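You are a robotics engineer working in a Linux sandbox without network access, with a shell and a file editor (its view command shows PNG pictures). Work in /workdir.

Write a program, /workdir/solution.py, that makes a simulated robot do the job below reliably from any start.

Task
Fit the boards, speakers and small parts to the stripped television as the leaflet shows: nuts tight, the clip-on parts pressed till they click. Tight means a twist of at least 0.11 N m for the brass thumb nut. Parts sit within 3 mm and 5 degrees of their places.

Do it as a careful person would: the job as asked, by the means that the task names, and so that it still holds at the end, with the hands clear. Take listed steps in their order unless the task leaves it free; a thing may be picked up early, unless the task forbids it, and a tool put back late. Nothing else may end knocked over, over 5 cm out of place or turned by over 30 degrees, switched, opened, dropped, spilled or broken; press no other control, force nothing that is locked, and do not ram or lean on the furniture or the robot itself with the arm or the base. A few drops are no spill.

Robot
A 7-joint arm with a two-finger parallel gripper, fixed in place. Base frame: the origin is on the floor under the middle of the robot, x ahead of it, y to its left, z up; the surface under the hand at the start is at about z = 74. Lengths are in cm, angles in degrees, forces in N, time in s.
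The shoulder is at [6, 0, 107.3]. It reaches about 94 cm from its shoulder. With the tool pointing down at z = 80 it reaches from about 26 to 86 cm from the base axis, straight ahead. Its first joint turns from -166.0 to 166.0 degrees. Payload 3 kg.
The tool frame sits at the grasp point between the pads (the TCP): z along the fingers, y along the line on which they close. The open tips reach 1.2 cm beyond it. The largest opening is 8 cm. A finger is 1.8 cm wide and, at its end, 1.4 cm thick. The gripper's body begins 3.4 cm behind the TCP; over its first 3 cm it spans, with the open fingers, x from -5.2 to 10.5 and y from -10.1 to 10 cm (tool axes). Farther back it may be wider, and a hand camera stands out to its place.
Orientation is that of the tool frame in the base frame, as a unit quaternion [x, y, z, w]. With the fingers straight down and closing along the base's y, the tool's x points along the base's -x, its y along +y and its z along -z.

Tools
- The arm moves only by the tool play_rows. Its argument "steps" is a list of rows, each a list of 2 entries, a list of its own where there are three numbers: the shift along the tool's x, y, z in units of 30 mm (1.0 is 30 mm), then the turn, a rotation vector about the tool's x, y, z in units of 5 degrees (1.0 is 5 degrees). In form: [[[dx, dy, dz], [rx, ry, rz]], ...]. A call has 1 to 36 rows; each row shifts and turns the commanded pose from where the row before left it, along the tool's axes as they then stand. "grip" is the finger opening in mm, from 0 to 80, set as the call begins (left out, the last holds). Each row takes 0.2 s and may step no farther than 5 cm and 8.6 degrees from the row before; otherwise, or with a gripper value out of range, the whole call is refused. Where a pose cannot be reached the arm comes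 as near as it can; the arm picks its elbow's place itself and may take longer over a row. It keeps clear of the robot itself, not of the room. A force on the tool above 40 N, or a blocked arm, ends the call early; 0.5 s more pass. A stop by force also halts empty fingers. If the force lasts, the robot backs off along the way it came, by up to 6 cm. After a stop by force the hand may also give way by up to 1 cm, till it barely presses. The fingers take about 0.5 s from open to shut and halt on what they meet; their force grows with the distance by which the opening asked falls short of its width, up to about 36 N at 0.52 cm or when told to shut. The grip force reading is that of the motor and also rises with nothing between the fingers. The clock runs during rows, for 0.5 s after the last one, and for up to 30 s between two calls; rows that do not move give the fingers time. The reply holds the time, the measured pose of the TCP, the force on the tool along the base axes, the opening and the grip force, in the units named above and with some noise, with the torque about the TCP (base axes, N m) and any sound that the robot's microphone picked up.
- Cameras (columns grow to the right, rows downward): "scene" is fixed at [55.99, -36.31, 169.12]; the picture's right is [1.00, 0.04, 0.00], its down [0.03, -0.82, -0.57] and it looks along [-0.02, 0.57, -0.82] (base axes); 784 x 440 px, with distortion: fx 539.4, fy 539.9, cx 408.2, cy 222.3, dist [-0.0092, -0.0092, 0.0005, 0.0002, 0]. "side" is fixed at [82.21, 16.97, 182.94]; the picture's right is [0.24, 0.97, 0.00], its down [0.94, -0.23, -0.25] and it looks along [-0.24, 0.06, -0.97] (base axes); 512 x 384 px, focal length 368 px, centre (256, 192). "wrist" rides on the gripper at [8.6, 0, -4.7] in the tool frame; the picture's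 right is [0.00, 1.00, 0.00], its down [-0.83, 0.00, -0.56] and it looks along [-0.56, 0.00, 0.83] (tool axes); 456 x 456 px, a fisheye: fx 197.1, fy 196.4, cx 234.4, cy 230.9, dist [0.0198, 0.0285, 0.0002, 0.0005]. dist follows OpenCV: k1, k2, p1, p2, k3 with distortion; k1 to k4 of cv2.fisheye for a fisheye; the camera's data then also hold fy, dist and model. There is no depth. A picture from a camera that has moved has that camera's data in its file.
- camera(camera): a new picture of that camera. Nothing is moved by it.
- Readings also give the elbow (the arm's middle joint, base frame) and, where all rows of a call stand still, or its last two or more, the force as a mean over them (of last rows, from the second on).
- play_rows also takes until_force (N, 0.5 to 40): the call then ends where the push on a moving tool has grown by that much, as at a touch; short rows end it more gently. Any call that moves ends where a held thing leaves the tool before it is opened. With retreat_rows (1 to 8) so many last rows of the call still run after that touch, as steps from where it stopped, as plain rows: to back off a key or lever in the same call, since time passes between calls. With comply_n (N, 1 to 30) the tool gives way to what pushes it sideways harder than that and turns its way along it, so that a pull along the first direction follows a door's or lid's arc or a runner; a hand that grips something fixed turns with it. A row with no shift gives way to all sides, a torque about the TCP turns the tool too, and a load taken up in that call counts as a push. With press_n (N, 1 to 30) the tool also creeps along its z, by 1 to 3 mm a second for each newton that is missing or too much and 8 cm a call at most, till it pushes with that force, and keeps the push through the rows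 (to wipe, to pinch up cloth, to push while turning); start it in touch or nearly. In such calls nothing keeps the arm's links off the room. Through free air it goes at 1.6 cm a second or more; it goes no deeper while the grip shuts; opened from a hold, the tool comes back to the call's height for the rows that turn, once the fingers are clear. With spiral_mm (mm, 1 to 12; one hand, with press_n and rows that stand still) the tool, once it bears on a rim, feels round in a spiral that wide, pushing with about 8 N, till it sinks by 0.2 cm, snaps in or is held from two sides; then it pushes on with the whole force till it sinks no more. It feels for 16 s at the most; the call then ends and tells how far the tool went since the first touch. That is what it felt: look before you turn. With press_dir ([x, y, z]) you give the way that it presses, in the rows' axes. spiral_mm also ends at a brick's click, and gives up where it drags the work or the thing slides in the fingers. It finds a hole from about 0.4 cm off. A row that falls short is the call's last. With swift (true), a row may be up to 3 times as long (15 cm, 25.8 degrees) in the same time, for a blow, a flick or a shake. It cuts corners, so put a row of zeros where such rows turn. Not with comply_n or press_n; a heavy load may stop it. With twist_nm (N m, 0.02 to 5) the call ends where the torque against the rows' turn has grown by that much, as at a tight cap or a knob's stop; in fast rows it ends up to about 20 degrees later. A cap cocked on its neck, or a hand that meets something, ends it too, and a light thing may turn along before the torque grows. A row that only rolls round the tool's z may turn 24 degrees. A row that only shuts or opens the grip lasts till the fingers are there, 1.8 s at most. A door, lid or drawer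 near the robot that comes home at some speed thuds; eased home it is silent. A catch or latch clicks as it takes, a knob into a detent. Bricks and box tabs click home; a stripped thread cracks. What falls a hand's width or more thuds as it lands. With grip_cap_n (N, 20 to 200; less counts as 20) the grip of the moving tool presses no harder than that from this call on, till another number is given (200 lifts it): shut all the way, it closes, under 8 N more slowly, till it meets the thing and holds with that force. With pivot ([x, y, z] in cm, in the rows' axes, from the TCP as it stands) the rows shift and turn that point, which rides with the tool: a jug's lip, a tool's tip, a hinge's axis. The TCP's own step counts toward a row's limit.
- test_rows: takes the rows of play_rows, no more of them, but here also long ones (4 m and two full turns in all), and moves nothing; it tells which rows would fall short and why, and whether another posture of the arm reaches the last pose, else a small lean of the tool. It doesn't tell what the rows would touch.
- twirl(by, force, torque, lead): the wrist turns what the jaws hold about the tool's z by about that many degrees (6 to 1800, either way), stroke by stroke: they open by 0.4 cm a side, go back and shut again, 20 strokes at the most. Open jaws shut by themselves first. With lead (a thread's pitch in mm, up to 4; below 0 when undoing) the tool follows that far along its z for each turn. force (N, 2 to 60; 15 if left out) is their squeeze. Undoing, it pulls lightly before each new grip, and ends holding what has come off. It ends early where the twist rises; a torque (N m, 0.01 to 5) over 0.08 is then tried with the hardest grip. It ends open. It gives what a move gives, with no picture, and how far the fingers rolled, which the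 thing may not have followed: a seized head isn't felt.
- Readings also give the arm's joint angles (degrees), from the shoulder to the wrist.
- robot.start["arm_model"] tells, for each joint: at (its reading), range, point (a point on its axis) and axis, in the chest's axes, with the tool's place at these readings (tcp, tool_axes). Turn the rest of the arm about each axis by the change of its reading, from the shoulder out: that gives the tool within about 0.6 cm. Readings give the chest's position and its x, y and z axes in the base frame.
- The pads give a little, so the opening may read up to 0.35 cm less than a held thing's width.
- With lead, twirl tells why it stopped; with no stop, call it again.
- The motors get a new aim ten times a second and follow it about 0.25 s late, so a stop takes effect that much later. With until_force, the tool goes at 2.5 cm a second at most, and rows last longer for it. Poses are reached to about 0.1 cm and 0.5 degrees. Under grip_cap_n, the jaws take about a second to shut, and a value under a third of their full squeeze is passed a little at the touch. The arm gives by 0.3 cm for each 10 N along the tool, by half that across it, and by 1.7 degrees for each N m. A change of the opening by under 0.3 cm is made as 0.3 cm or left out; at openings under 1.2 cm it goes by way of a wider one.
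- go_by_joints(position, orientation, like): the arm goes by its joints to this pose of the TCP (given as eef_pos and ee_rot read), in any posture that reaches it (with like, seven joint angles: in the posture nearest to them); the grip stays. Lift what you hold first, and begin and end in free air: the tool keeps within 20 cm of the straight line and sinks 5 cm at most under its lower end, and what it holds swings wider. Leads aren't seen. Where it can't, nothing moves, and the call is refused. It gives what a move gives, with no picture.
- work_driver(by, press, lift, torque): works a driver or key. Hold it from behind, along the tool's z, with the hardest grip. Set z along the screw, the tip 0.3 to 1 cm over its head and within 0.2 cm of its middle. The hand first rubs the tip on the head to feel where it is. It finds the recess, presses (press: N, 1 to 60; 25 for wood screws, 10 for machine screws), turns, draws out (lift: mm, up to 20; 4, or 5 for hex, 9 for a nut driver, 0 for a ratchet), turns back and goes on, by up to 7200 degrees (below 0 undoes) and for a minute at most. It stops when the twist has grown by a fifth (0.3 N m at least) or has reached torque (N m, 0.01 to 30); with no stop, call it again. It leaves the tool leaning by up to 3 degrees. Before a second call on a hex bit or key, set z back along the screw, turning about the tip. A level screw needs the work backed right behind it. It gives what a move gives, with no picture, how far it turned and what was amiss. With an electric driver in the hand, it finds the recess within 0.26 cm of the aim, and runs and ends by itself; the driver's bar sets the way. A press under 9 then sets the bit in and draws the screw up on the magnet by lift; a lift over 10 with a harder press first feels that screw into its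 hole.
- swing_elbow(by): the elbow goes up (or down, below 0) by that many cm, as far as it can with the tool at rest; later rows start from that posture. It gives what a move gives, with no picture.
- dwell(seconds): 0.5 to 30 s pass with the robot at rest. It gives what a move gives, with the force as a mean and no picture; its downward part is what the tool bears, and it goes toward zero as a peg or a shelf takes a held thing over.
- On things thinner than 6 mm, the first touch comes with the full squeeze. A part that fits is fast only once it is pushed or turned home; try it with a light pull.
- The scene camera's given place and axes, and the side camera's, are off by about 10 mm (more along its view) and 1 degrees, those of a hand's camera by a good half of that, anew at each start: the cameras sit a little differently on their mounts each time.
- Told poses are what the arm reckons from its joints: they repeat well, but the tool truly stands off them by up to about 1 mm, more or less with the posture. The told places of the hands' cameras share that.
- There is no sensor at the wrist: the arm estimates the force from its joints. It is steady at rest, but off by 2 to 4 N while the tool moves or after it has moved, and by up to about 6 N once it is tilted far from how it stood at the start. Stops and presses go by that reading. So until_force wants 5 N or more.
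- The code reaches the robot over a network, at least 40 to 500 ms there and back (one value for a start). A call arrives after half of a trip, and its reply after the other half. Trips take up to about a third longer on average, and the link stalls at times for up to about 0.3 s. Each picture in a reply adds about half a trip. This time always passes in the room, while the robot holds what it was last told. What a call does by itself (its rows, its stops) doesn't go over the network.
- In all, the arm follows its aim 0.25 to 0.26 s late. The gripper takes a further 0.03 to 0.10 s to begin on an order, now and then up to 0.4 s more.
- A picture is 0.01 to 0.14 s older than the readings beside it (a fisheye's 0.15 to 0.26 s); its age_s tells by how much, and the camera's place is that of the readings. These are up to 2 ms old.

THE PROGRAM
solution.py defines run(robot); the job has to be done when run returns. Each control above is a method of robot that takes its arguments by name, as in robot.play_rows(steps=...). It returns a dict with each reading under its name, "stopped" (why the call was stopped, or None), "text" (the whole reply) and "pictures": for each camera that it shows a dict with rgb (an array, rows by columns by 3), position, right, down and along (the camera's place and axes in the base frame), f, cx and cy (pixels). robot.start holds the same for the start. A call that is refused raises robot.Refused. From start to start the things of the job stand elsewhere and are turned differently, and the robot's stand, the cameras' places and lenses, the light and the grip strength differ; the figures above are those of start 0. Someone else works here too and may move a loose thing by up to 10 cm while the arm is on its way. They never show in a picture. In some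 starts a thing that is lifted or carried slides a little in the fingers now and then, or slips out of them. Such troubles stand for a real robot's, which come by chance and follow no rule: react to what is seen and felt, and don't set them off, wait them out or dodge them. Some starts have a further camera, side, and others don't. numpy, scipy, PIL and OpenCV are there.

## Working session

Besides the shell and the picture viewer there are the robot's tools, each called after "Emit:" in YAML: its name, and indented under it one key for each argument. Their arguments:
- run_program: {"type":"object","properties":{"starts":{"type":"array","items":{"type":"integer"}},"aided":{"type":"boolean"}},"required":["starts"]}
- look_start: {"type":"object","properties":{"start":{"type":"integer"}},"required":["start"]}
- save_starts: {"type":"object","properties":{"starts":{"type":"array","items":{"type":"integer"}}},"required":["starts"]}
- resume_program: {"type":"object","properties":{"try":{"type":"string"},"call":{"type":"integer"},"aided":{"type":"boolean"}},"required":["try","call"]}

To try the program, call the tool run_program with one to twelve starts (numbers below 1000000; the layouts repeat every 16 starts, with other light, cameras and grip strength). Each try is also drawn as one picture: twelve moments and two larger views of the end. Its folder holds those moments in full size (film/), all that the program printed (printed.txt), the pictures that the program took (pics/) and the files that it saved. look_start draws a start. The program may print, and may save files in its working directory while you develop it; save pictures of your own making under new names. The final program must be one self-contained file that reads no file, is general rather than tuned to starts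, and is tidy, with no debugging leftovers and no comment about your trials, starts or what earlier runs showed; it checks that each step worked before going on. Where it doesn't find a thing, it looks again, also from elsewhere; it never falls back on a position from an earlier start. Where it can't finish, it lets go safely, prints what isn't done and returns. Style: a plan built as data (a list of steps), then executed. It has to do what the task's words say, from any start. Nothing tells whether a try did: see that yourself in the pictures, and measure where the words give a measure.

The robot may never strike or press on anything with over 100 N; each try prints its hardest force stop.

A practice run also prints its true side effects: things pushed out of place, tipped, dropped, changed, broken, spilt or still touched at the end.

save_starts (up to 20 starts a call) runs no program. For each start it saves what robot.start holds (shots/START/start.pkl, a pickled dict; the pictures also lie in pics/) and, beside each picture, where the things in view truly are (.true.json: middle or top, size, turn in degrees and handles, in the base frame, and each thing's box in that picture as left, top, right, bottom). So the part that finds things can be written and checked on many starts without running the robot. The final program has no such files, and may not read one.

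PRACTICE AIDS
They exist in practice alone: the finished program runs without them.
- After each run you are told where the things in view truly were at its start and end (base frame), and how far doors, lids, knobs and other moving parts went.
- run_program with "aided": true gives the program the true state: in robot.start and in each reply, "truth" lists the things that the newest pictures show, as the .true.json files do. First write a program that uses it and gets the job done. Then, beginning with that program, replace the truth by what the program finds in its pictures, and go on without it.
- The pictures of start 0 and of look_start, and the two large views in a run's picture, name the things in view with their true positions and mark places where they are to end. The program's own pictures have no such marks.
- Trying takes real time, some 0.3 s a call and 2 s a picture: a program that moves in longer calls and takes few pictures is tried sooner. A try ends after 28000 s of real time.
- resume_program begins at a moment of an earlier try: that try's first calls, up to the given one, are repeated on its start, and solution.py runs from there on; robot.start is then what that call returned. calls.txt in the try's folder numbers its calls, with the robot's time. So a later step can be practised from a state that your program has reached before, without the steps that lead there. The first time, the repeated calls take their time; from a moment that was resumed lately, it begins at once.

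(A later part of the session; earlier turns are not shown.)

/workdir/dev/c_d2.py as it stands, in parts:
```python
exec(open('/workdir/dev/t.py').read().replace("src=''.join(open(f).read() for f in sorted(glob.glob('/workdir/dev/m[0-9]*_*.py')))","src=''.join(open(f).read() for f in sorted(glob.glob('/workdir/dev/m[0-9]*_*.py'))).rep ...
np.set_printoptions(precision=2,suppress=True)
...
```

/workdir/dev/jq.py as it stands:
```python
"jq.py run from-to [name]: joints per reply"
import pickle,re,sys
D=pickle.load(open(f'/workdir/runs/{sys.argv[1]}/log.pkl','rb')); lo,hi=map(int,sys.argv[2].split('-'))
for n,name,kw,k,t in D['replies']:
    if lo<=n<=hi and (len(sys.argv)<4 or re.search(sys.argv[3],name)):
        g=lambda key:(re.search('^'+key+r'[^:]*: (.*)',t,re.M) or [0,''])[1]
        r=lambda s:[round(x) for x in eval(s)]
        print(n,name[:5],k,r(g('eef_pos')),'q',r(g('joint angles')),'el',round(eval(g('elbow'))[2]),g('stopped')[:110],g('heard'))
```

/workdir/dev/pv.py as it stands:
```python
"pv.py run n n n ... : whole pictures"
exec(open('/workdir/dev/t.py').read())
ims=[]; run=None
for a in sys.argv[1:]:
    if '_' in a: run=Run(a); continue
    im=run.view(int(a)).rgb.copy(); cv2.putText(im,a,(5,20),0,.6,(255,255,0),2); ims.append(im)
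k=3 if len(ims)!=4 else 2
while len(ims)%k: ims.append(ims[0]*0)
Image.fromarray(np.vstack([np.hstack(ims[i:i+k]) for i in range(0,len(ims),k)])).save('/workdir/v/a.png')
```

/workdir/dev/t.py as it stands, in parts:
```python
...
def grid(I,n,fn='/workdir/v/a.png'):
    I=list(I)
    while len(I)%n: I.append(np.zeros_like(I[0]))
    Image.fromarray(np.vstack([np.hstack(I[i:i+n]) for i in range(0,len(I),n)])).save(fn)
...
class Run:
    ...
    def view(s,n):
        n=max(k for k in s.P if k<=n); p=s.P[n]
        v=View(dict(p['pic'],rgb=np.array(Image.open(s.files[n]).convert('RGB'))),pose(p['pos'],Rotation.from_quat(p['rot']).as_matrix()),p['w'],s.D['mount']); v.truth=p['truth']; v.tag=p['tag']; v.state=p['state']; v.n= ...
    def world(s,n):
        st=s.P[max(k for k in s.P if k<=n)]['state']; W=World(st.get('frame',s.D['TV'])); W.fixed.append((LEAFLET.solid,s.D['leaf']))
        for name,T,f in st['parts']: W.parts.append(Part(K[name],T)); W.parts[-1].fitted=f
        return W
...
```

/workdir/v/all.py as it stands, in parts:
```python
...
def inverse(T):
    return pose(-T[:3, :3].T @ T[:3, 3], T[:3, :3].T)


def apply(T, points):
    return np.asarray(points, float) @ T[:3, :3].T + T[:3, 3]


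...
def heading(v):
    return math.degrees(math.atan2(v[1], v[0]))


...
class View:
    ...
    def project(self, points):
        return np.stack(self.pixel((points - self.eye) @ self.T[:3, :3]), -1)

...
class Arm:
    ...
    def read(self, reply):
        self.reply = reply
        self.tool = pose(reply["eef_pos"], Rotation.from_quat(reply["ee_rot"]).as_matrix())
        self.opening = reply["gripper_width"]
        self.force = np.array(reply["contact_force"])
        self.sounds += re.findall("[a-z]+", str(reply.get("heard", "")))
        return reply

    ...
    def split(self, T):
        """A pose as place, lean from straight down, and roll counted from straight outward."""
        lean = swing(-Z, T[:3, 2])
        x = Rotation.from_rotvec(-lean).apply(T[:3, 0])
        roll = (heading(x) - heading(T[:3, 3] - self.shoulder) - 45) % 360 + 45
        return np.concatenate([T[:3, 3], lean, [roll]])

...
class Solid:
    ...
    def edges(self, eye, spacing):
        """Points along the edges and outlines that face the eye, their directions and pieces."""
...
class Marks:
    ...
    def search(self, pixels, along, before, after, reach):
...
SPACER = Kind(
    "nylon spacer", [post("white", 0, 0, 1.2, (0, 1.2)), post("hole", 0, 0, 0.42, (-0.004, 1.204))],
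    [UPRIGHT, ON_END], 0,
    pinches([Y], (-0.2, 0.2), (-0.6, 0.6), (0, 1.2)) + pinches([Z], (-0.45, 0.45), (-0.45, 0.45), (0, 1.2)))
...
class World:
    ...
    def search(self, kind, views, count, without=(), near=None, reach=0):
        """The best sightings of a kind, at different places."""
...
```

Emit:
run_program:
  starts: [0,1,4,5,7,8,9,11,12,13,14,15]
  aided: true

```text
start 0: the program ran to its end; ended at 2379 s after 877 calls; force stops 0; side effects: none; picture: runs/023_start0/film.png
truly, at the start (base frame, cm): nylon spacer middle [36.7, 24.8, 74.6], turned 81.0 degrees; nylon spacer middle [33.1, 31.8, 75.4], turned -127.0 degrees; nylon spacer middle [41.6, 22.8, 75.4], turned -68.0 degrees; nylon spacer middle [32.1, 34.9, 75.4], turned 172.0 degrees; green main board middle [85.7, 17.1, 76.8], turned -87.0 degrees; blue timing board middle [27.7, 60.2, 76.3], turned -45.0 degrees; brass thumb nut middle [37.1, 33.1, 75.5], turned -71.0 degrees; brass thumb nut middle [46.8, 22.2, 75.5], turned 22.0 degrees; brass thumb nut middle [51.2, 10.2, 74.7], turned 68.0 degrees; brass thumb nut middle [51.6, 18.5, 75.5], turned 4.0 degrees; black heat sink middle [84.3, -5.6, 75.3], turned 11.0 degrees; brown supply board middle [37.5, 67.2, 77.1], turned -32.0 degrees; tin shield middle [37.5, 51.0, 75.8], turned 32.0 degrees; small speaker middle [29.1, 48.1, 76.0], turned -45.0 degrees; small speaker middle [59.5, -0.8, 75.3], turned 144.0 degrees; white mains inlet middle [23.3, 57.8, 75.7], turned 179.0 degrees
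truly, at the end (base frame, cm): green main board middle [66.4, 28.0, 78.6], turned -45.0 degrees; blue timing board middle [60.7, 39.3, 77.3], turned -45.0 degrees; brass thumb nut middle [59.4, 29.5, 78.4], turned 86.0 degrees; brass thumb nut middle [65.1, 35.1, 78.4], turned 175.0 degrees; brass thumb nut middle [67.9, 21.0, 78.4], turned -163.0 degrees; brass thumb nut middle [73.5, 26.6, 78.4], turned -174.0 degrees; black heat sink middle [66.4, 29.1, 78.7], turned 134.0 degrees; brown supply board middle [51.0, 44.8, 78.7], turned -45.0 degrees; tin shield middle [60.7, 39.2, 77.4], turned -45.0 degrees; small speaker middle [42.7, 35.4, 77.6], turned -45.0 degrees; small speaker middle [59.6, 18.4, 77.6], turned -44.0 degrees; white mains inlet middle [42.6, 42.3, 77.5], turned -45.0 degrees; red key block middle [50.9, 26.7, 77.4], turned 135.0 degrees; yellow cable saddle middle [49.4, 35.0, 77.4], turned -45.0 degrees; yellow cable saddle middle [55.2, 31.7, 77.4], turned -45.0 degrees; black socket plate middle [72.5, 21.9, 78.1], turned -45.0 degrees
All parts are fitted.

start 1: the program ran to its end; ended at 2118 s after 827 calls; force stops 0; side effects: none; picture: runs/023_start1/film.png
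truly, at the start (base frame, cm): nylon spacer middle [38.1, 18.3, 74.6], turned -81.0 degrees; nylon spacer middle [45.6, 21.6, 75.4], turned 172.0 degrees; nylon spacer middle [38.9, -10.2, 74.6], turned -150.0 degrees; nylon spacer middle [44.6, -7.9, 75.4], turned 156.0 degrees; green main board middle [72.2, -33.4, 76.5], turned -169.0 degrees; blue timing board middle [57.2, 43.0, 76.3], turned -90.0 degrees; brass thumb nut middle [38.9, 10.5, 74.7], turned -133.0 degrees; brass thumb nut middle [41.3, 2.9, 75.5], turned 47.0 degrees; brass thumb nut middle [37.9, -15.6, 74.7], turned -22.0 degrees; brass thumb nut middle [42.7, -13.2, 75.5], turned 84.0 degrees; black heat sink middle [56.0, -31.8, 75.6], turned 79.0 degrees; brown supply board middle [67.1, 42.7, 76.8], turned -172.0 degrees; tin shield middle [65.2, 29.3, 75.8], turned 157.0 degrees; small speaker middle [53.0, 33.5, 76.0], turned -94.0 degrees; small speaker middle [39.0, -31.9, 75.9], turned -113.0 degrees; white mains inlet middle [46.8, 32.2, 75.7], turned 151.0 degrees
truly, at the end (base frame, cm): nylon spacer middle [57.5, -1.2, 77.0], turned 170.0 degrees; green main board middle [61.4, -7.2, 78.6], turned -90.0 degrees; blue timing board middle [65.3, 4.8, 77.3], turned -90.0 degrees; brass thumb nut middle [57.5, -1.1, 78.4], turned -111.0 degrees; brass thumb nut middle [57.4, -13.1, 78.4], turned 100.0 degrees; brass thumb nut middle [65.4, -13.2, 78.4], turned 88.0 degrees; brass thumb nut middle [65.5, -1.2, 78.4], turned 161.0 degrees; black heat sink middle [62.2, -6.4, 78.7], turned 90.0 degrees; brown supply board middle [62.4, 15.6, 78.7], turned -90.0 degrees; tin shield middle [65.3, 4.8, 77.4], turned 89.0 degrees; small speaker middle [49.9, 14.9, 77.6], turned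 -90.0 degrees; small speaker middle [49.7, -9.1, 77.6], turned -90.0 degrees; white mains inlet middle [54.8, 19.9, 77.5], turned 90.0 degrees; red key block middle [49.5, 2.9, 77.4], turned -91.0 degrees; yellow cable saddle middle [56.1, 3.4, 77.4], turned -90.0 degrees; yellow cable saddle middle [54.4, 9.9, 77.4], turned -90.0 degrees
All parts are fitted.

start 4: the program ran to its end; ended at 2457 s after 916 calls; force stops 0; side effects: none; picture: runs/023_start4/film.png
truly, at the start (base frame, cm): nylon spacer middle [27.9, 45.0, 75.4], turned 20.0 degrees; nylon spacer middle [34.4, 33.6, 74.6], turned -39.0 degrees; nylon spacer middle [28.7, 40.5, 74.6], turned -46.0 degrees; nylon spacer middle [40.2, 36.2, 75.4], turned 92.0 degrees; green main board middle [88.4, 28.8, 76.3], turned 36.0 degrees; blue timing board middle [20.6, 74.4, 76.3], turned -45.0 degrees; brass thumb nut middle [41.8, 30.1, 75.5], turned -148.0 degrees; brass thumb nut middle [52.6, 23.2, 75.5], turned -43.0 degrees; brass thumb nut middle [46.9, 22.0, 74.7], turned -98.0 degrees; brass thumb nut middle [42.7, 24.9, 74.7], turned -61.0 degrees; black heat sink middle [68.2, 22.1, 75.6], turned 43.0 degrees; brown supply board middle [32.2, 77.4, 77.1], turned 56.0 degrees; tin shield middle [27.7, 66.6, 75.8], turned -45.0 degrees; small speaker middle [11.6, 69.7, 76.0], turned 127.0 degrees; small speaker middle [54.6, 13.8, 75.5], turned 133.0 degrees; white mains inlet middle [17.9, 69.6, 75.7], turned 134.0 degrees
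truly, at the end (base frame, cm): green main board middle [59.4, 42.2, 78.6], turned -45.0 degrees; blue timing board middle [53.6, 53.4, 77.3], turned -45.0 degrees; brass thumb nut middle [58.0, 49.2, 78.4], turned -26.0 degrees; brass thumb nut middle [66.5, 40.7, 78.4], turned 61.0 degrees; brass thumb nut middle [60.8, 35.1, 78.4], turned -61.0 degrees; brass thumb nut middle [52.3, 43.6, 78.4], turned 55.0 degrees; black heat sink middle [59.4, 43.4, 78.7], turned -45.0 degrees; brown supply board middle [43.9, 58.9, 78.7], turned -45.0 degrees; tin shield middle [53.6, 53.3, 77.4], turned -45.0 degrees; small speaker middle [35.6, 49.5, 77.6], turned -45.0 degrees; small speaker middle [52.5, 32.5, 77.6], turned -45.0 degrees; white mains inlet middle [35.5, 56.4, 77.5], turned 135.0 degrees; red key block middle [43.9, 40.8, 77.4], turned -45.0 degrees; yellow cable saddle middle [42.3, 49.1, 77.4], turned -45.0 degrees; yellow cable saddle middle [48.2, 45.8, 77.4], turned 135.0 degrees; black socket plate middle [65.5, 36.1, 78.1], turned -45.0 degrees
All parts are fitted.

start 5: the program ran to its end; ended at 2421 s after 915 calls; force stops 0; side effects: none; picture: runs/023_start5/film.png
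truly, at the start (base frame, cm): nylon spacer middle [26.9, 35.0, 74.6], turned -123.0 degrees; nylon spacer middle [23.2, 37.2, 74.6], turned 134.0 degrees; nylon spacer middle [40.0, 23.9, 75.4], turned -113.0 degrees; nylon spacer middle [25.7, 43.3, 75.4], turned 75.0 degrees; green main board middle [85.6, 14.1, 76.4], turned -67.0 degrees; blue timing board middle [20.6, 67.3, 76.3], turned -45.0 degrees; brass thumb nut middle [39.2, 30.2, 75.5], turned -177.0 degrees; brass thumb nut middle [31.7, 30.2, 74.7], turned -112.0 degrees; brass thumb nut middle [52.0, 14.4, 75.5], turned -2.0 degrees; brass thumb nut middle [36.7, 27.5, 75.5], turned -159.0 degrees; black heat sink middle [69.4, 22.8, 75.6], turned 50.0 degrees; brown supply board middle [27.2, 77.5, 76.4], turned -3.0 degrees; tin shield middle [32.7, 62.3, 75.8], turned -170.0 degrees; small speaker middle [22.0, 55.2, 76.0], turned -45.0 degrees; small speaker middle [60.5, 4.3, 76.0], turned -120.0 degrees; white mains inlet middle [19.2, 63.3, 75.7], turned 133.0 degrees
truly, at the end (base frame, cm): green main board middle [59.3, 35.2, 78.6], turned -45.0 degrees; blue timing board middle [53.6, 46.4, 77.3], turned -45.0 degrees; brass thumb nut middle [57.9, 42.3, 78.4], turned 158.0 degrees; brass thumb nut middle [60.6, 28.1, 78.4], turned -51.0 degrees; brass thumb nut middle [66.3, 33.7, 78.4], turned -166.0 degrees; brass thumb nut middle [52.2, 36.6, 78.4], turned -172.0 degrees; black heat sink middle [59.3, 36.3, 78.7], turned 135.0 degrees; brown supply board middle [43.8, 52.0, 78.7], turned -45.0 degrees; tin shield middle [53.5, 46.4, 77.4], turned 135.0 degrees; small speaker middle [35.5, 42.6, 77.6], turned -45.0 degrees; small speaker middle [52.3, 25.5, 77.6], turned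 -45.0 degrees; white mains inlet middle [35.4, 49.5, 77.5], turned 135.0 degrees; red key block middle [43.7, 33.9, 77.4], turned 135.0 degrees; yellow cable saddle middle [42.2, 42.2, 77.4], turned -45.0 degrees; yellow cable saddle middle [48.0, 38.9, 77.4], turned 135.0 degrees; black socket plate middle [65.3, 29.1, 78.1], turned -46.0 degrees
All parts are fitted.

start 7: the program ran to its end; ended at 2417 s after 885 calls; force stops 0; side effects: none; picture: runs/023_start7/film.png
truly, at the start (base frame, cm): nylon spacer middle [33.1, 28.8, 75.4], turned -163.0 degrees; nylon spacer middle [29.9, 23.3, 74.6], turned 142.0 degrees; nylon spacer middle [20.2, 33.0, 74.6], turned 127.0 degrees; nylon spacer middle [24.6, 29.6, 74.6], turned -123.0 degrees; green main board middle [78.4, 25.6, 76.3], turned -17.0 degrees; blue timing board middle [13.6, 67.3, 76.3], turned -45.0 degrees; brass thumb nut middle [36.8, 17.1, 74.7], turned -27.0 degrees; brass thumb nut middle [18.1, 38.6, 75.5], turned -95.0 degrees; brass thumb nut middle [29.1, 29.8, 75.5], turned -34.0 degrees; brass thumb nut middle [35.7, 22.4, 75.5], turned 146.0 degrees; black heat sink middle [62.9, 23.3, 75.6], turned -20.0 degrees; brown supply board middle [29.2, 67.2, 76.7], turned 31.0 degrees; tin shield middle [18.5, 77.0, 75.8], turned -40.0 degrees; small speaker middle [18.3, 58.8, 76.0], turned -63.0 degrees; small speaker middle [50.6, 7.6, 76.0], turned 125.0 degrees; white mains inlet middle [16.8, 70.6, 75.7], turned -129.0 degrees
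truly, at the end (base frame, cm): nylon spacer middle [45.0, 36.5, 77.0], turned -67.0 degrees; green main board middle [52.1, 35.0, 78.6], turned -45.0 degrees; blue timing board middle [46.3, 46.2, 77.3], turned -45.0 degrees; brass thumb nut middle [45.0, 36.5, 78.4], turned 98.0 degrees; brass thumb nut middle [53.4, 27.9, 78.4], turned 11.0 degrees; brass thumb nut middle [50.7, 42.1, 78.4], turned 2.0 degrees; brass thumb nut middle [59.1, 33.6, 78.4], turned 0.0 degrees; black heat sink middle [52.1, 36.1, 78.7], turned -46.0 degrees; brown supply board middle [36.6, 51.8, 78.7], turned -45.0 degrees; tin shield middle [46.3, 46.2, 77.4], turned -45.0 degrees; small speaker middle [28.3, 42.5, 77.6], turned -45.0 degrees; small speaker middle [45.1, 25.4, 77.6], turned -46.0 degrees; white mains inlet middle [28.2, 49.4, 77.5], turned -45.0 degrees; red key block middle [36.5, 33.7, 77.4], turned -45.0 degrees; yellow cable saddle middle [35.0, 42.1, 77.4], turned -45.0 degrees; yellow cable saddle middle [40.8, 38.7, 77.4], turned 134.0 degrees
All parts are fitted.

start 8: the program ran to its end; ended at 2656 s after 993 calls; force stops 0; side effects: none; picture: runs/023_start8/film.png
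truly, at the start (base frame, cm): nylon spacer middle [17.7, 30.3, 74.6], turned 44.0 degrees; nylon spacer middle [26.7, 25.4, 75.4], turned -12.0 degrees; nylon spacer middle [34.4, 13.6, 74.6], turned -43.0 degrees; nylon spacer middle [45.3, 1.4, 74.6], turned -83.0 degrees; green main board middle [78.8, 8.2, 76.7], turned -7.0 degrees; blue timing board middle [17.1, 56.7, 76.3], turned -45.0 degrees; brass thumb nut middle [26.7, 19.4, 74.7], turned -18.0 degrees; brass thumb nut middle [30.2, 14.9, 74.7], turned -2.0 degrees; brass thumb nut middle [38.7, 9.1, 74.7], turned 139.0 degrees; brass thumb nut middle [39.7, 14.9, 75.5], turned 103.0 degrees; black heat sink middle [62.7, -4.2, 75.6], turned 159.0 degrees; brown supply board middle [23.8, 67.7, 76.4], turned 68.0 degrees; tin shield middle [27.2, 50.6, 75.8], turned -29.0 degrees; small speaker middle [18.4, 44.6, 76.0], turned -45.0 degrees; small speaker middle [55.2, -10.0, 75.3], turned 148.0 degrees; white mains inlet middle [12.7, 54.1, 75.7], turned 73.0 degrees
truly, at the end (base frame, cm): nylon spacer middle [48.4, 25.7, 77.0], turned 43.0 degrees; green main board middle [55.4, 24.3, 78.6], turned -46.0 degrees; brass thumb nut middle [48.4, 25.8, 78.4], turned 41.0 degrees; brass thumb nut middle [56.8, 17.2, 78.4], turned -104.0 degrees; brass thumb nut middle [54.1, 31.4, 78.4], turned -77.0 degrees; brass thumb nut middle [62.5, 22.8, 78.4], turned -144.0 degrees; black heat sink middle [55.5, 25.4, 78.7], turned 134.0 degrees; brown supply board middle [40.1, 41.1, 78.7], turned -46.0 degrees; tin shield middle [49.7, 35.5, 77.4], turned -46.0 degrees; small speaker middle [31.7, 31.8, 77.6], turned -46.0 degrees; small speaker middle [48.4, 14.7, 77.6], turned -46.0 degrees; white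 mains inlet middle [31.6, 38.8, 77.5], turned 134.0 degrees; red key block middle [39.8, 23.0, 77.4], turned -46.0 degrees; yellow cable saddle middle [38.4, 31.4, 77.4], turned -45.0 degrees; yellow cable saddle middle [44.2, 28.0, 77.4], turned -46.0 degrees; black socket plate middle [61.4, 18.1, 78.1], turned -46.0 degrees
All parts are fitted.

start 9: the program ran to its end; ended at 2290 s after 863 calls; force stops 0; side effects: none; picture: runs/023_start9/film.png
truly, at the start (base frame, cm): nylon spacer middle [29.5, 32.2, 75.4], turned 21.0 degrees; nylon spacer middle [39.0, 18.1, 75.4], turned 128.0 degrees; nylon spacer middle [40.7, 21.0, 75.4], turned 111.0 degrees; nylon spacer middle [31.4, 25.5, 75.4], turned -117.0 degrees; green main board middle [82.2, 21.4, 76.4], turned -1.0 degrees; blue timing board middle [17.1, 63.8, 76.3], turned -45.0 degrees; brass thumb nut middle [36.7, 26.1, 75.5], turned 30.0 degrees; brass thumb nut middle [41.4, 15.2, 75.5], turned 68.0 degrees; brass thumb nut middle [25.5, 31.0, 75.5], turned 110.0 degrees; brass thumb nut middle [51.3, 12.0, 75.5], turned -73.0 degrees; black heat sink middle [69.9, 11.9, 75.6], turned -82.0 degrees; brown supply board middle [24.0, 71.2, 76.8], turned 136.0 degrees; tin shield middle [24.2, 56.0, 75.8], turned -45.0 degrees; small speaker middle [18.4, 51.7, 76.0], turned -45.0 degrees; small speaker middle [81.1, 5.9, 76.0], turned 133.0 degrees; white mains inlet middle [28.8, 60.3, 75.7], turned 142.0 degrees
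truly, at the end (base frame, cm): green main board middle [55.5, 31.5, 78.6], turned -46.0 degrees; blue timing board middle [49.8, 42.7, 77.3], turned -45.0 degrees; brass thumb nut middle [54.2, 38.6, 78.4], turned 180.0 degrees; brass thumb nut middle [62.6, 30.1, 78.4], turned 126.0 degrees; brass thumb nut middle [48.5, 33.0, 78.4], turned -177.0 degrees; brass thumb nut middle [56.9, 24.4, 78.4], turned 32.0 degrees; black heat sink middle [55.6, 32.6, 78.7], turned -45.0 degrees; brown supply board middle [40.1, 48.3, 78.7], turned -45.0 degrees; tin shield middle [49.8, 42.7, 77.4], turned -45.0 degrees; small speaker middle [31.7, 38.9, 77.6], turned -45.0 degrees; small speaker middle [48.6, 21.9, 77.6], turned -45.0 degrees; white mains inlet middle [31.7, 45.9, 77.5], turned 136.0 degrees; red key block middle [40.0, 30.2, 77.4], turned 135.0 degrees; yellow cable saddle middle [38.5, 38.6, 77.4], turned 135.0 degrees; yellow cable saddle middle [44.3, 35.2, 77.4], turned -45.0 degrees; black socket plate middle [61.6, 25.4, 78.1], turned -45.0 degrees
All parts are fitted.

start 11: the program ran to its end; ended at 2206 s after 860 calls; force stops 1, the hardest at 40 N; side effects: none; picture: runs/023_start11/film.png
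truly, at the start (base frame, cm): nylon spacer middle [37.8, 16.8, 74.6], turned -67.0 degrees; nylon spacer middle [44.6, 14.1, 75.4], turned 127.0 degrees; nylon spacer middle [37.5, 20.0, 74.6], turned -129.0 degrees; nylon spacer middle [40.5, -13.2, 75.4], turned -9.0 degrees; green main board middle [70.0, -31.7, 76.8], turned 167.0 degrees; blue timing board middle [57.2, 43.0, 76.3], turned -90.0 degrees; brass thumb nut middle [40.9, 1.5, 75.5], turned 103.0 degrees; brass thumb nut middle [43.1, 21.3, 75.5], turned 10.0 degrees; brass thumb nut middle [43.5, 7.9, 75.5], turned 81.0 degrees; brass thumb nut middle [37.9, -7.6, 74.7], turned 174.0 degrees; black heat sink middle [66.1, -21.6, 75.6], turned 172.0 degrees; brown supply board middle [69.1, 32.8, 76.8], turned -56.0 degrees; tin shield middle [56.7, 32.5, 75.8], turned -90.0 degrees; small speaker middle [49.6, 33.5, 76.0], turned -90.0 degrees; small speaker middle [40.4, -24.9, 76.0], turned -68.0 degrees; white mains inlet middle [63.9, 43.3, 75.7], turned 73.0 degrees
truly, at the end (base frame, cm): nylon spacer middle [57.8, -0.9, 77.0], turned -13.0 degrees; green main board middle [61.7, -6.9, 78.6], turned -90.0 degrees; blue timing board middle [65.6, 5.0, 77.3], turned -90.0 degrees; brass thumb nut middle [57.7, -0.9, 78.4], turned 100.0 degrees; brass thumb nut middle [57.6, -12.9, 78.4], turned 165.0 degrees; brass thumb nut middle [65.6, -13.0, 78.4], turned 42.0 degrees; brass thumb nut middle [65.7, -1.0, 78.4], turned -79.0 degrees; black heat sink middle [62.5, -6.1, 78.7], turned 90.0 degrees; brown supply board middle [62.6, 15.9, 78.7], turned -90.0 degrees; tin shield middle [65.6, 5.0, 77.4], turned -90.0 degrees; small speaker middle [50.1, 15.1, 77.6], turned -90.0 degrees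; small speaker middle [50.0, -8.9, 77.6], turned -91.0 degrees; white mains inlet middle [55.0, 20.1, 77.5], turned 90.0 degrees; red key block middle [49.8, 3.1, 77.4], turned -91.0 degrees; yellow cable saddle middle [54.6, 10.1, 77.4], turned -90.0 degrees; yellow cable saddle middle [56.4, 3.6, 77.4], turned -90.0 degrees
All parts are fitted.

start 12: the program ran to its end; ended at 657 s after 260 calls; force stops 0; side effects: none; picture: runs/023_start12/film.png
truly, at the start (base frame, cm): nylon spacer middle [28.0, 26.2, 74.6], turned 40.0 degrees; nylon spacer middle [35.3, 26.8, 75.4], turned 90.0 degrees; nylon spacer middle [32.6, 25.0, 75.4], turned 46.0 degrees; nylon spacer middle [45.8, 8.2, 74.6], turned -97.0 degrees; green main board middle [80.8, 17.2, 76.8], turned 101.0 degrees; blue timing board middle [20.6, 60.2, 76.3], turned -45.0 degrees; brass thumb nut middle [29.3, 34.8, 75.5], turned -62.0 degrees; brass thumb nut middle [34.8, 18.3, 74.7], turned 98.0 degrees; brass thumb nut middle [38.2, 20.8, 75.5], turned 112.0 degrees; brass thumb nut middle [52.5, 8.6, 75.5], turned -45.0 degrees; black heat sink middle [54.5, 3.7, 75.6], turned 16.0 degrees; brown supply board middle [32.7, 66.3, 77.1], turned 174.0 degrees; tin shield middle [27.7, 52.5, 75.8], turned -45.0 degrees; small speaker middle [22.0, 48.1, 76.0], turned -45.0 degrees; small speaker middle [79.2, -7.1, 75.2], turned -162.0 degrees; white mains inlet middle [14.9, 53.2, 75.7], turned 9.0 degrees
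truly, at the end (base frame, cm): nylon spacer middle [28.0, 26.2, 74.6], turned 40.0 degrees; nylon spacer middle [66.3, 26.6, 77.0], turned 90.0 degrees; nylon spacer middle [57.8, 35.2, 77.0], turned 47.0 degrees; nylon spacer middle [52.2, 29.5, 77.0], turned -97.0 degrees; green main board middle [80.8, 17.2, 76.8], turned 101.0 degrees; blue timing board middle [20.6, 60.2, 76.3], turned -45.0 degrees; brass thumb nut middle [24.1, 38.7, 75.5], turned -77.0 degrees; brass thumb nut middle [34.8, 18.3, 74.7], turned 98.0 degrees; brass thumb nut middle [38.2, 20.8, 75.5], turned 112.0 degrees; brass thumb nut middle [52.5, 8.6, 75.5], turned -45.0 degrees; black heat sink middle [54.5, 3.7, 75.6], turned 16.0 degrees; brown supply board middle [32.7, 66.3, 77.1], turned 174.0 degrees; tin shield middle [27.7, 52.5, 75.8], turned -45.0 degrees; small speaker middle [22.0, 48.1, 76.0], turned -45.0 degrees; small speaker middle [79.2, -7.1, 75.2], turned -162.0 degrees; white mains inlet middle [14.9, 53.2, 75.7], turned 9.0 degrees
Stopped: there is no way to take the nylon spacer. Not fitted: nylon spacer, main board, thumb nut, thumb nut, thumb nut, thumb nut, socket plate, heat sink, mains inlet, supply board, timing board, tin shield, speaker, speaker, cable saddle, cable saddle, key block.

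start 13: the program ran to its end; ended at 2324 s after 863 calls; force stops 0; side effects: none; picture: runs/023_start13/film.png
truly, at the start (base frame, cm): nylon spacer middle [38.7, 24.0, 75.4], turned 164.0 degrees; nylon spacer middle [42.4, 12.8, 74.6], turned -25.0 degrees; nylon spacer middle [31.2, 25.5, 75.4], turned -62.0 degrees; nylon spacer middle [40.8, 17.6, 75.4], turned -128.0 degrees; green main board middle [87.4, 5.1, 76.3], turned 8.0 degrees; blue timing board middle [24.2, 56.7, 76.3], turned -45.0 degrees; brass thumb nut middle [48.1, 5.9, 74.7], turned -13.0 degrees; brass thumb nut middle [51.0, 5.7, 75.5], turned -127.0 degrees; brass thumb nut middle [44.2, 16.2, 75.5], turned -32.0 degrees; brass thumb nut middle [56.0, 5.1, 75.5], turned -45.0 degrees; black heat sink middle [71.1, 10.8, 75.6], turned 144.0 degrees; brown supply board middle [34.8, 60.2, 77.1], turned -45.0 degrees; tin shield middle [31.3, 48.9, 75.8], turned -45.0 degrees; small speaker middle [26.9, 41.0, 76.0], turned -3.0 degrees; small speaker middle [66.0, -8.3, 76.0], turned 38.0 degrees; white mains inlet middle [20.6, 53.7, 75.7], turned -103.0 degrees
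truly, at the end (base frame, cm): green main board middle [62.5, 24.2, 78.6], turned -46.0 degrees; blue timing board middle [56.7, 35.4, 77.3], turned -45.0 degrees; brass thumb nut middle [63.9, 17.1, 78.4], turned -112.0 degrees; brass thumb nut middle [69.6, 22.8, 78.4], turned -175.0 degrees; brass thumb nut middle [61.1, 31.3, 78.4], turned -46.0 degrees; brass thumb nut middle [55.4, 25.7, 78.4], turned -86.0 degrees; black heat sink middle [62.6, 25.3, 78.7], turned 134.0 degrees; brown supply board middle [47.1, 41.0, 78.7], turned -45.0 degrees; tin shield middle [56.8, 35.4, 77.4], turned -45.0 degrees; small speaker middle [38.7, 31.7, 77.6], turned -45.0 degrees; small speaker middle [55.6, 14.6, 77.6], turned -46.0 degrees; white mains inlet middle [38.6, 38.6, 77.5], turned -45.0 degrees; red key block middle [46.9, 22.9, 77.4], turned -46.0 degrees; yellow cable saddle middle [45.4, 31.3, 77.4], turned -46.0 degrees; yellow cable saddle middle [51.3, 27.9, 77.4], turned -45.0 degrees; black socket plate middle [68.5, 18.1, 78.1], turned -45.0 degrees
All parts are fitted.

start 14: the program ran to its end; ended at 2328 s after 915 calls; force stops 0; side effects: none; picture: runs/023_start14/film.png
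truly, at the start (base frame, cm): nylon spacer middle [26.4, 41.9, 74.6], turned 50.0 degrees; nylon spacer middle [31.0, 44.1, 75.4], turned 0.0 degrees; nylon spacer middle [41.6, 28.9, 75.4], turned -99.0 degrees; nylon spacer middle [34.5, 33.6, 74.6], turned 129.0 degrees; green main board middle [88.2, 16.7, 76.0], turned -125.0 degrees; blue timing board middle [24.2, 70.9, 76.3], turned -45.0 degrees; brass thumb nut middle [26.7, 39.4, 74.7], turned 22.0 degrees; brass thumb nut middle [48.4, 22.5, 75.5], turned 147.0 degrees; brass thumb nut middle [43.6, 25.5, 74.7], turned 149.0 degrees; brass thumb nut middle [51.4, 24.4, 75.5], turned 36.0 degrees; black heat sink middle [62.7, 17.9, 75.6], turned 114.0 degrees; brown supply board middle [34.8, 74.4, 77.1], turned -45.0 degrees; tin shield middle [31.3, 63.1, 75.8], turned -45.0 degrees; small speaker middle [25.5, 58.8, 76.0], turned -45.0 degrees; small speaker middle [69.6, 13.6, 76.0], turned 64.0 degrees; white mains inlet middle [28.6, 80.1, 75.7], turned 55.0 degrees
truly, at the end (base frame, cm): green main board middle [62.8, 38.6, 78.6], turned -45.0 degrees; blue timing board middle [57.0, 49.8, 77.3], turned -45.0 degrees; brass thumb nut middle [64.3, 31.6, 78.4], turned -3.0 degrees; brass thumb nut middle [69.9, 37.2, 78.4], turned -56.0 degrees; brass thumb nut middle [55.8, 40.0, 78.4], turned -84.0 degrees; brass thumb nut middle [61.4, 45.7, 78.4], turned -161.0 degrees; black heat sink middle [62.8, 39.8, 78.7], turned 135.0 degrees; brown supply board middle [47.2, 55.3, 78.7], turned -45.0 degrees; tin shield middle [57.0, 49.8, 77.4], turned -45.0 degrees; small speaker middle [39.0, 45.8, 77.6], turned -45.0 degrees; small speaker middle [56.0, 28.9, 77.6], turned -45.0 degrees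; white mains inlet middle [38.8, 52.8, 77.5], turned -45.0 degrees; red key block middle [47.3, 37.2, 77.4], turned 135.0 degrees; yellow cable saddle middle [45.7, 45.5, 77.4], turned -45.0 degrees; yellow cable saddle middle [51.6, 42.2, 77.4], turned -45.0 degrees; black socket plate middle [68.9, 32.6, 78.1], turned -45.0 degrees
All parts are fitted.

start 15: the program ran to its end; ended at 2330 s after 907 calls; force stops 0; side effects: none; picture: runs/023_start15/film.png
truly, at the start (base frame, cm): nylon spacer middle [21.4, 28.8, 75.4], turned 5.0 degrees; nylon spacer middle [35.3, 20.3, 75.4], turned 8.0 degrees; nylon spacer middle [30.0, 16.5, 74.6], turned -42.0 degrees; nylon spacer middle [37.9, 8.8, 74.6], turned -44.0 degrees; green main board middle [80.1, 18.9, 76.1], turned -113.0 degrees; blue timing board middle [17.1, 56.7, 76.3], turned -45.0 degrees; brass thumb nut middle [49.1, 2.9, 75.5], turned -21.0 degrees; brass thumb nut middle [17.1, 29.1, 74.7], turned 102.0 degrees; brass thumb nut middle [23.7, 22.3, 74.7], turned 169.0 degrees; brass thumb nut middle [47.7, 6.3, 75.5], turned 18.0 degrees; black heat sink middle [73.1, -10.0, 75.3], turned 86.0 degrees; brown supply board middle [22.5, 67.8, 76.1], turned 131.0 degrees; tin shield middle [30.3, 53.5, 75.8], turned -46.0 degrees; small speaker middle [18.4, 44.6, 76.0], turned -45.0 degrees; small speaker middle [58.7, 0.1, 76.0], turned -135.0 degrees; white mains inlet middle [7.6, 53.0, 75.7], turned 75.0 degrees
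truly, at the end (base frame, cm): green main board middle [55.8, 24.2, 78.6], turned -45.0 degrees; blue timing board middle [49.8, 35.4, 77.3], turned -44.0 degrees; brass thumb nut middle [62.8, 22.9, 78.4], turned -10.0 degrees; brass thumb nut middle [54.2, 31.3, 78.4], turned -146.0 degrees; brass thumb nut middle [57.2, 17.2, 78.4], turned -97.0 degrees; brass thumb nut middle [48.6, 25.6, 78.4], turned 40.0 degrees; black heat sink middle [55.8, 25.4, 78.7], turned 135.0 degrees; brown supply board middle [40.0, 40.8, 78.7], turned -44.0 degrees; tin shield middle [49.8, 35.4, 77.4], turned -45.0 degrees; small speaker middle [31.8, 31.3, 77.6], turned -44.0 degrees; small speaker middle [48.9, 14.5, 77.6], turned -45.0 degrees; white mains inlet middle [31.6, 38.2, 77.5], turned 136.0 degrees; red key block middle [40.2, 22.7, 77.4], turned 135.0 degrees; yellow cable saddle middle [38.5, 31.0, 77.4], turned -44.0 degrees; yellow cable saddle middle [44.4, 27.7, 77.4], turned -45.0 degrees; black socket plate middle [61.9, 18.2, 78.1], turned -45.0 degrees
All parts are fitted.
```

```bash
cd /workdir/dev; python lg.py '023*' -1 99 'trouble|FAIL|untwist|pushed|blocked|stuck' | grep -v '==' | cut -c1-200
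```

```text
# 023_start0
782 2174 pushed [2.6 -9.7 .] 36 [0 0 .2] F[2. 1. 5.] w0.0
# 023_start1
# 023_start11
# 023_start12
208 514 trouble the fingers did not shut on the nylon spacer as meant 2.41
215 529 trouble there is no way to take the nylon spacer 7.99
222 543 trouble there is no way to take the nylon spacer 7.99
229 566 trouble there is no way to take the nylon spacer 7.99
236 583 trouble there is no way to take the nylon spacer 7.99
243 606 trouble there is no way to take the nylon spacer 7.99
250 624 trouble there is no way to take the nylon spacer 7.99
257 648 trouble there is no way to take the nylon spacer 7.99
258 652 FAIL there is no way to take the nylon spacer
# 023_start13
766 2114 pushed [-1. -3.9 .] 0 [0 0 -.] F[0 1. 1.] w0.0
# 023_start14
# 023_start15
484 1474 trouble the socket plate does not go into its place .31
608 1735 trouble the arm did not get where it was sent (stop 36: the held thing left the tool; the commanded pose is now the measured one) .0
763 2050 blocked .5610721855306507 [.8 .7 .8]
764 2051 trouble the fingers met something on their way to the cable saddle 2.72
777 2075 blocked .5043348185921569 [-.1 .6 1.7]
778 2076 trouble the fingers met something on their way to the cable saddle 2.7
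790 2098 blocked .5082804882419037 [1.4 1. -.3]
791 2099 trouble the fingers met something on their way to the cable saddle 2.72
803 2121 blocked .5215411836197908 [1.4 1. .9]
804 2122 trouble the fingers met something on their way to the cable saddle 2.73
# 023_start4
# 023_start5
377 1069 untwist [41.95 -5.44 0 145.89 -.37 39.9 -179.7] [40.1, -5.8, 1.9, 146.5, .3, 39.1, -180.4] None
807 2198 pushed [2.6 -9.7 .] 0 [0 -.1 -.1] F[1. 2. -.] w0.0
# 023_start7
# 023_start8
338 881 untwist [23.94 -25.83 0 166.03 .1 39.55 -.05] [23.6, -26.1, .3, 166.4, .7, 39.0, -.4] None
# 023_start9
219 505 trouble the main board slipped out of the fingers .0
```

```bash
cd /workdir/dev; export OMP_NUM_THREADS=1 OPENBLAS_NUM_THREADS=1; python lg.py 023_start12 3 3 . | cut -c1-170 | head -32; python dp.py 023_start12 215 'nylon spacer' | cut -c1-260; python pv.py 023_start12 203 213 214 215; grep -n "passed its limit" ../runs/023_start11/dev.txt | cut -c1-200; python jq.py 023_start11 1-900 | grep -i "limit" | cut -c1-200
```

```text
# 023_start12
178 444 == 3 nylon spacer 747
184 461 identify nylon spacer .59/0.25/0.06 t87/0 e[-10.7 30.3 -2.3]
194 486 identify nylon spacer .59/0.26/0.11 t84/0 e[-10.7 30.4 -2.2]
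200 499 identify nylon spacer .79/0.35/0.09 t87/0 e[-10.7 30.4 -2.2]
202 504 pick axZ o2.4 G[1. .2 .6] sl90 tilt12 c4.27 share .34 moved [.05 .05 .04]
206 511 shut .0 for 1.2 [-.03 -.02 -.05 -.1 .2 .] 26.4
208 514 trouble the fingers did not shut on the nylon spacer as meant 2.41
215 529 identify nylon spacer .69/0.44/0.17 t97/0 e[-9.4 31.4 -2.2]
215 529 trouble there is no way to take the nylon spacer 7.99
222 543 identify nylon spacer .85/0.56/0.23 t93/0 e[-9.4 31.4 -2.4]
222 543 trouble there is no way to take the nylon spacer 7.99
229 566 identify nylon spacer .86/0.53/0.08 t88/0 e[-9.4 31.4 -2.6]
229 566 trouble there is no way to take the nylon spacer 7.99
236 583 identify nylon spacer .69/0.43/0.19 t84/0 e[-9.4 31.4 -2.3]
236 583 trouble there is no way to take the nylon spacer 7.99
243 606 identify nylon spacer .76/0.48/0.12 t85/0 e[-9.4 31.4 -2.2]
243 606 trouble there is no way to take the nylon spacer 7.99
250 624 identify nylon spacer .70/0.47/0.20 t84/0 e[-9.4 31.4 -2.3]
250 624 trouble there is no way to take the nylon spacer 7.99
257 648 identify nylon spacer .83/0.51/0.25 t83/0 e[-9.4 31.4 -2.3]
257 648 trouble there is no way to take the nylon spacer 7.99
258 652 FAIL there is no way to take the nylon spacer
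at [-25.1   19.33  -1.68] r 77.0 axes [ 0.05  0.04 -1.    0.09  1.    0.04  0.99 -0.09  0.05] outward 103
('Y', np.float64(1.2), 40) 0:fing 12:fing 22:fing 33:fing 41:fing 46:fing 50:fing 0:fing 12:fing 22:fing 33:fing 41:fing 46:fing 50:fing
('Y', np.float64(1.2), -140) 0:fing 12:fing -12:fing -22:fing -28:fing -33:fing -38:fing -43:fing 0:fing 12:fing -12:fing -22:fing -28:fing -33:fing -38:fing -43:fing
('Z', np.float64(1.2), 130) 0:body -12:0.1+0.1 -22:0.3+0.5 -28:0.5+0.9 -33:body -38:body 0:body -12:0.1+0.1 -22:0.3+0.5 -28:0.5+0.9 -33:body -38:body
('Z', np.float64(1.2), -50) 0:body 12:body 22:body 33:body 41:body 0:body 12:body 22:body 33:body 41:body
562 play_ 1 [55, 20, 80] q [25, 25, -3, 131, 3, 24, 21] el 132 the force on the tool passed its limit at 40 N (the readings are from after the stop); the commanded pose is n 
```

View /workdir/v/a.png

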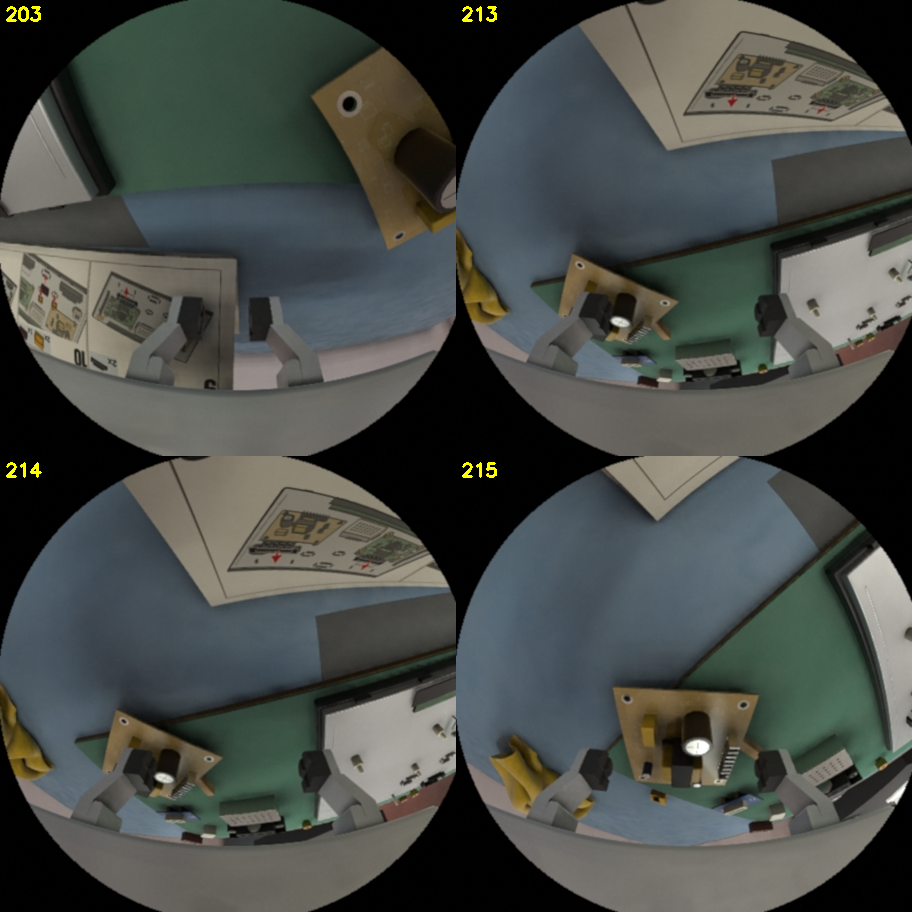

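```bash
cd /workdir/dev; export OMP_NUM_THREADS=1 OPENBLAS_NUM_THREADS=1; cat > c_id.py <<'E'
import re,glob,sys,collections,numpy as np
T=collections.defaultdict(list); F=collections.defaultdict(list)
for d in sorted(sum((glob.glob('/workdir/runs/'+a) for a in sys.argv[1:]),[])):
    if d.endswith('020_start9'): continue
    for l in open(d+'/dev.txt'):
        m=re.match(r' *(\d+) +\d+ identify (.*?) (-?[\d.]+)/([\d.]+)/(-?[\d.]+) t(\d+)(/(\d+) e\[(.*)\])?',l)
        if not m: continue
        s=float(m[3])
        if s<.35: continue
        e=np.linalg.norm([float(x) for x in m[9].split()]) if m[9] else 0
        (T if e<1 else F)[m[2]].append((s,float(m[4]),d[-11:].split('/')[-1],int(m[1])))
for k in T:
    print(k,len(T[k]),'true low',[(a,b) for a,b,*_ in sorted(T[k])[:7]]); 
    if F[k]: print('    false',len(F[k]),sorted(F[k])[::-1][:30:2])
E
python c_id.py '020*' '023*'; cat > c_b.py <<'E'
exec(open('/workdir/dev/t.py').read())
np.set_printoptions(precision=2,suppress=True)
R=Run('023_start12'); ns=sorted(R.P); first=[n for n in ns if R.P[n]['state']][0]; V=[R.view(n) for n in ns if n>=first and R.P[n]['tag']=='']; V=V[:4]+V[11:15]
W=R.world(184); F=inverse(W.frame); W.parts=[p for p in W.parts if p.kind is not SPACER and p.kind.solid.bulk>3]
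print(apply(F,(28,26.2,74.6)),(F@R.D['leaf'])[:3,3],heading((F@R.D['leaf'])[:3,0]))
for s in W.search(SPACER,V,10): print(apply(F,s.centre),round(s.share,2),round(s.merit))
ims=[]
for v in V[:4]:
    im=v.rgb.copy(); solid,T=W.fixed[2]; pts,_,_=solid.edges(apply(inverse(T),v.eye),.5)
    for q in v.project(apply(T,pts)): cv2.circle(im,tuple(int(a) for a in q),1,(255,0,0),-1)
    cv2.circle(im,tuple(int(a) for a in v.project(np.array((28,26.2,74.6)))),12,(255,0,255),1)
    ims.append(im)
grid(ims,2)
E
python c_b.py; python lg.py 023_start11 9 12 . | awk '$1>545 && $1<570' | cut -c1-170
```

```text
nylon spacer 98 true low [(0.76, 0.42), (0.9, 0.51), (0.93, 0.41), (0.93, 0.52), (0.96, 0.56), (0.98, 0.44), (0.99, 0.44)]
    false 21 [(0.87, 0.51, '020_start14', 177), (0.85, 0.56, '023_start12', 222), (0.79, 0.35, '023_start12', 200), (0.7, 0.47, '023_start12', 250), (0.69, 0.44, '023_start12', 215), (0.69, 0.42, '020_start14', 154), (0.64, 0.31, '020_start8', 111), (0.59, 0.25, '023_start12', 184), (0.45, 0.28, '020_start10', 137), (0.42, 0.35, '020_start4', 149), (0.4, 0.22, '020_start10', 177)]
main board 37 true low [(0.71, 0.16), (1.03, 0.35), (1.05, 0.37), (1.06, 0.35), (1.06, 0.37), (1.07, 0.32), (1.07, 0.35)]
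thumb nut 92 true low [(0.52, 0.33), (0.59, 0.34), (0.61, 0.42), (0.64, 0.42), (0.65, 0.23), (0.66, 0.41), (0.67, 0.4)]
    false 5 [(0.39, 0.16, '020_start10', 437), (0.38, 0.15, '020_start10', 441), (0.36, 0.15, '020_start10', 461)]
socket plate 32 true low [(1.14, 0.51), (1.17, 0.49), (1.17, 0.51), (1.2, 0.54), (1.2, 0.58), (1.23, 0.56), (1.23, 0.63)]
heat sink 30 true low [(1.09, 0.48), (1.12, 0.51), (1.14, 0.51), (1.15, 0.5), (1.15, 0.54), (1.17, 0.55), (1.17, 0.56)]
mains inlet 50 true low [(1.08, 0.48), (1.09, 0.56), (1.11, 0.54), (1.12, 0.56), (1.12, 0.61), (1.13, 0.6), (1.13, 0.6)]
supply board 38 true low [(0.97, 0.41), (0.98, 0.41), (0.98, 0.43), (1.01, 0.43), (1.01, 0.45), (1.01, 0.56), (1.02, 0.54)]
timing board 32 true low [(1.05, 0.43), (1.07, 0.44), (1.09, 0.49), (1.11, 0.46), (1.11, 0.46), (1.12, 0.51), (1.12, 0.51)]
tin shield 31 true low [(0.52, 0.09), (1.2, 0.38), (1.21, 0.4), (1.21, 0.43), (1.21, 0.45), (1.24, 0.49), (1.25, 0.42)]
speaker 69 true low [(0.87, 0.55), (1.14, 0.49), (1.14, 0.49), (1.15, 0.49), (1.22, 0.52), (1.24, 0.5), (1.26, 0.49)]
    false 3 [(0.45, 0.19, '023_start8', 69), (0.39, 0.21, '023_start8', 65)]
cable saddle 96 true low [(0.94, 0.37), (0.94, 0.43), (0.95, 0.43), (0.96, 0.44), (0.96, 0.45), (0.97, 0.44), (0.97, 0.44)]
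    false 2 [(1.02, 0.38, '023_start14', 830)]
key block 32 true low [(0.94, 0.54), (0.96, 0.36), (1.0, 0.51), (1.05, 0.49), (1.05, 0.56), (1.07, 0.42), (1.07, 0.52)]
[-10.73 -21.98  -1.9 ] [-4.45 25.98 11.4 ] -6.020234238028451
[ -6.58 -19.64  -0.91] 0.61 193
[ -5.97 -16.38  -0.92] 0.61 194
[ 14.61 -22.02  -1.65] 0.53 144
[-10.63 -21.86  -1.68] 0.49 125
[-24.67  19.18  -1.66] 0.48 71
[13.73 14.1  -1.4 ] 0.19 15
547 1586 open [-.7 -.1 -.4] []
552 1594 tv .50 [.06 .07 .01] [-.04 -.13 -.2]
552 1594 check .32/0.52 [.01 -.03 .08 -.5 -.5 .3] t1/0 e[-.1 0 .] []
558 1603 press 12 [54.73 20.1 79.95] F[-5. -1. 12.] w0.0
559 1605 press 18 [54.74 20.12 79.94] F[-8. -2. 19.] w0.0
560 1608 press 24 [54.76 20.11 79.95] F[-10 -4. 26.] w0.0
561 1610 press 30 [54.74 20.1 79.84] F[-11. -4. 29.] w0.0 {'heard': 'snap'}
567 1619 tv .54 [.06 .01 -.03] [-.04 -.1 -.3]
567 1619 check .46/0.72 [-.01 .02 -.02 1.3 .2 -.1] t1/0 e[0 0 .] ['snap']
567 1619 == 12 supply board 2722
```

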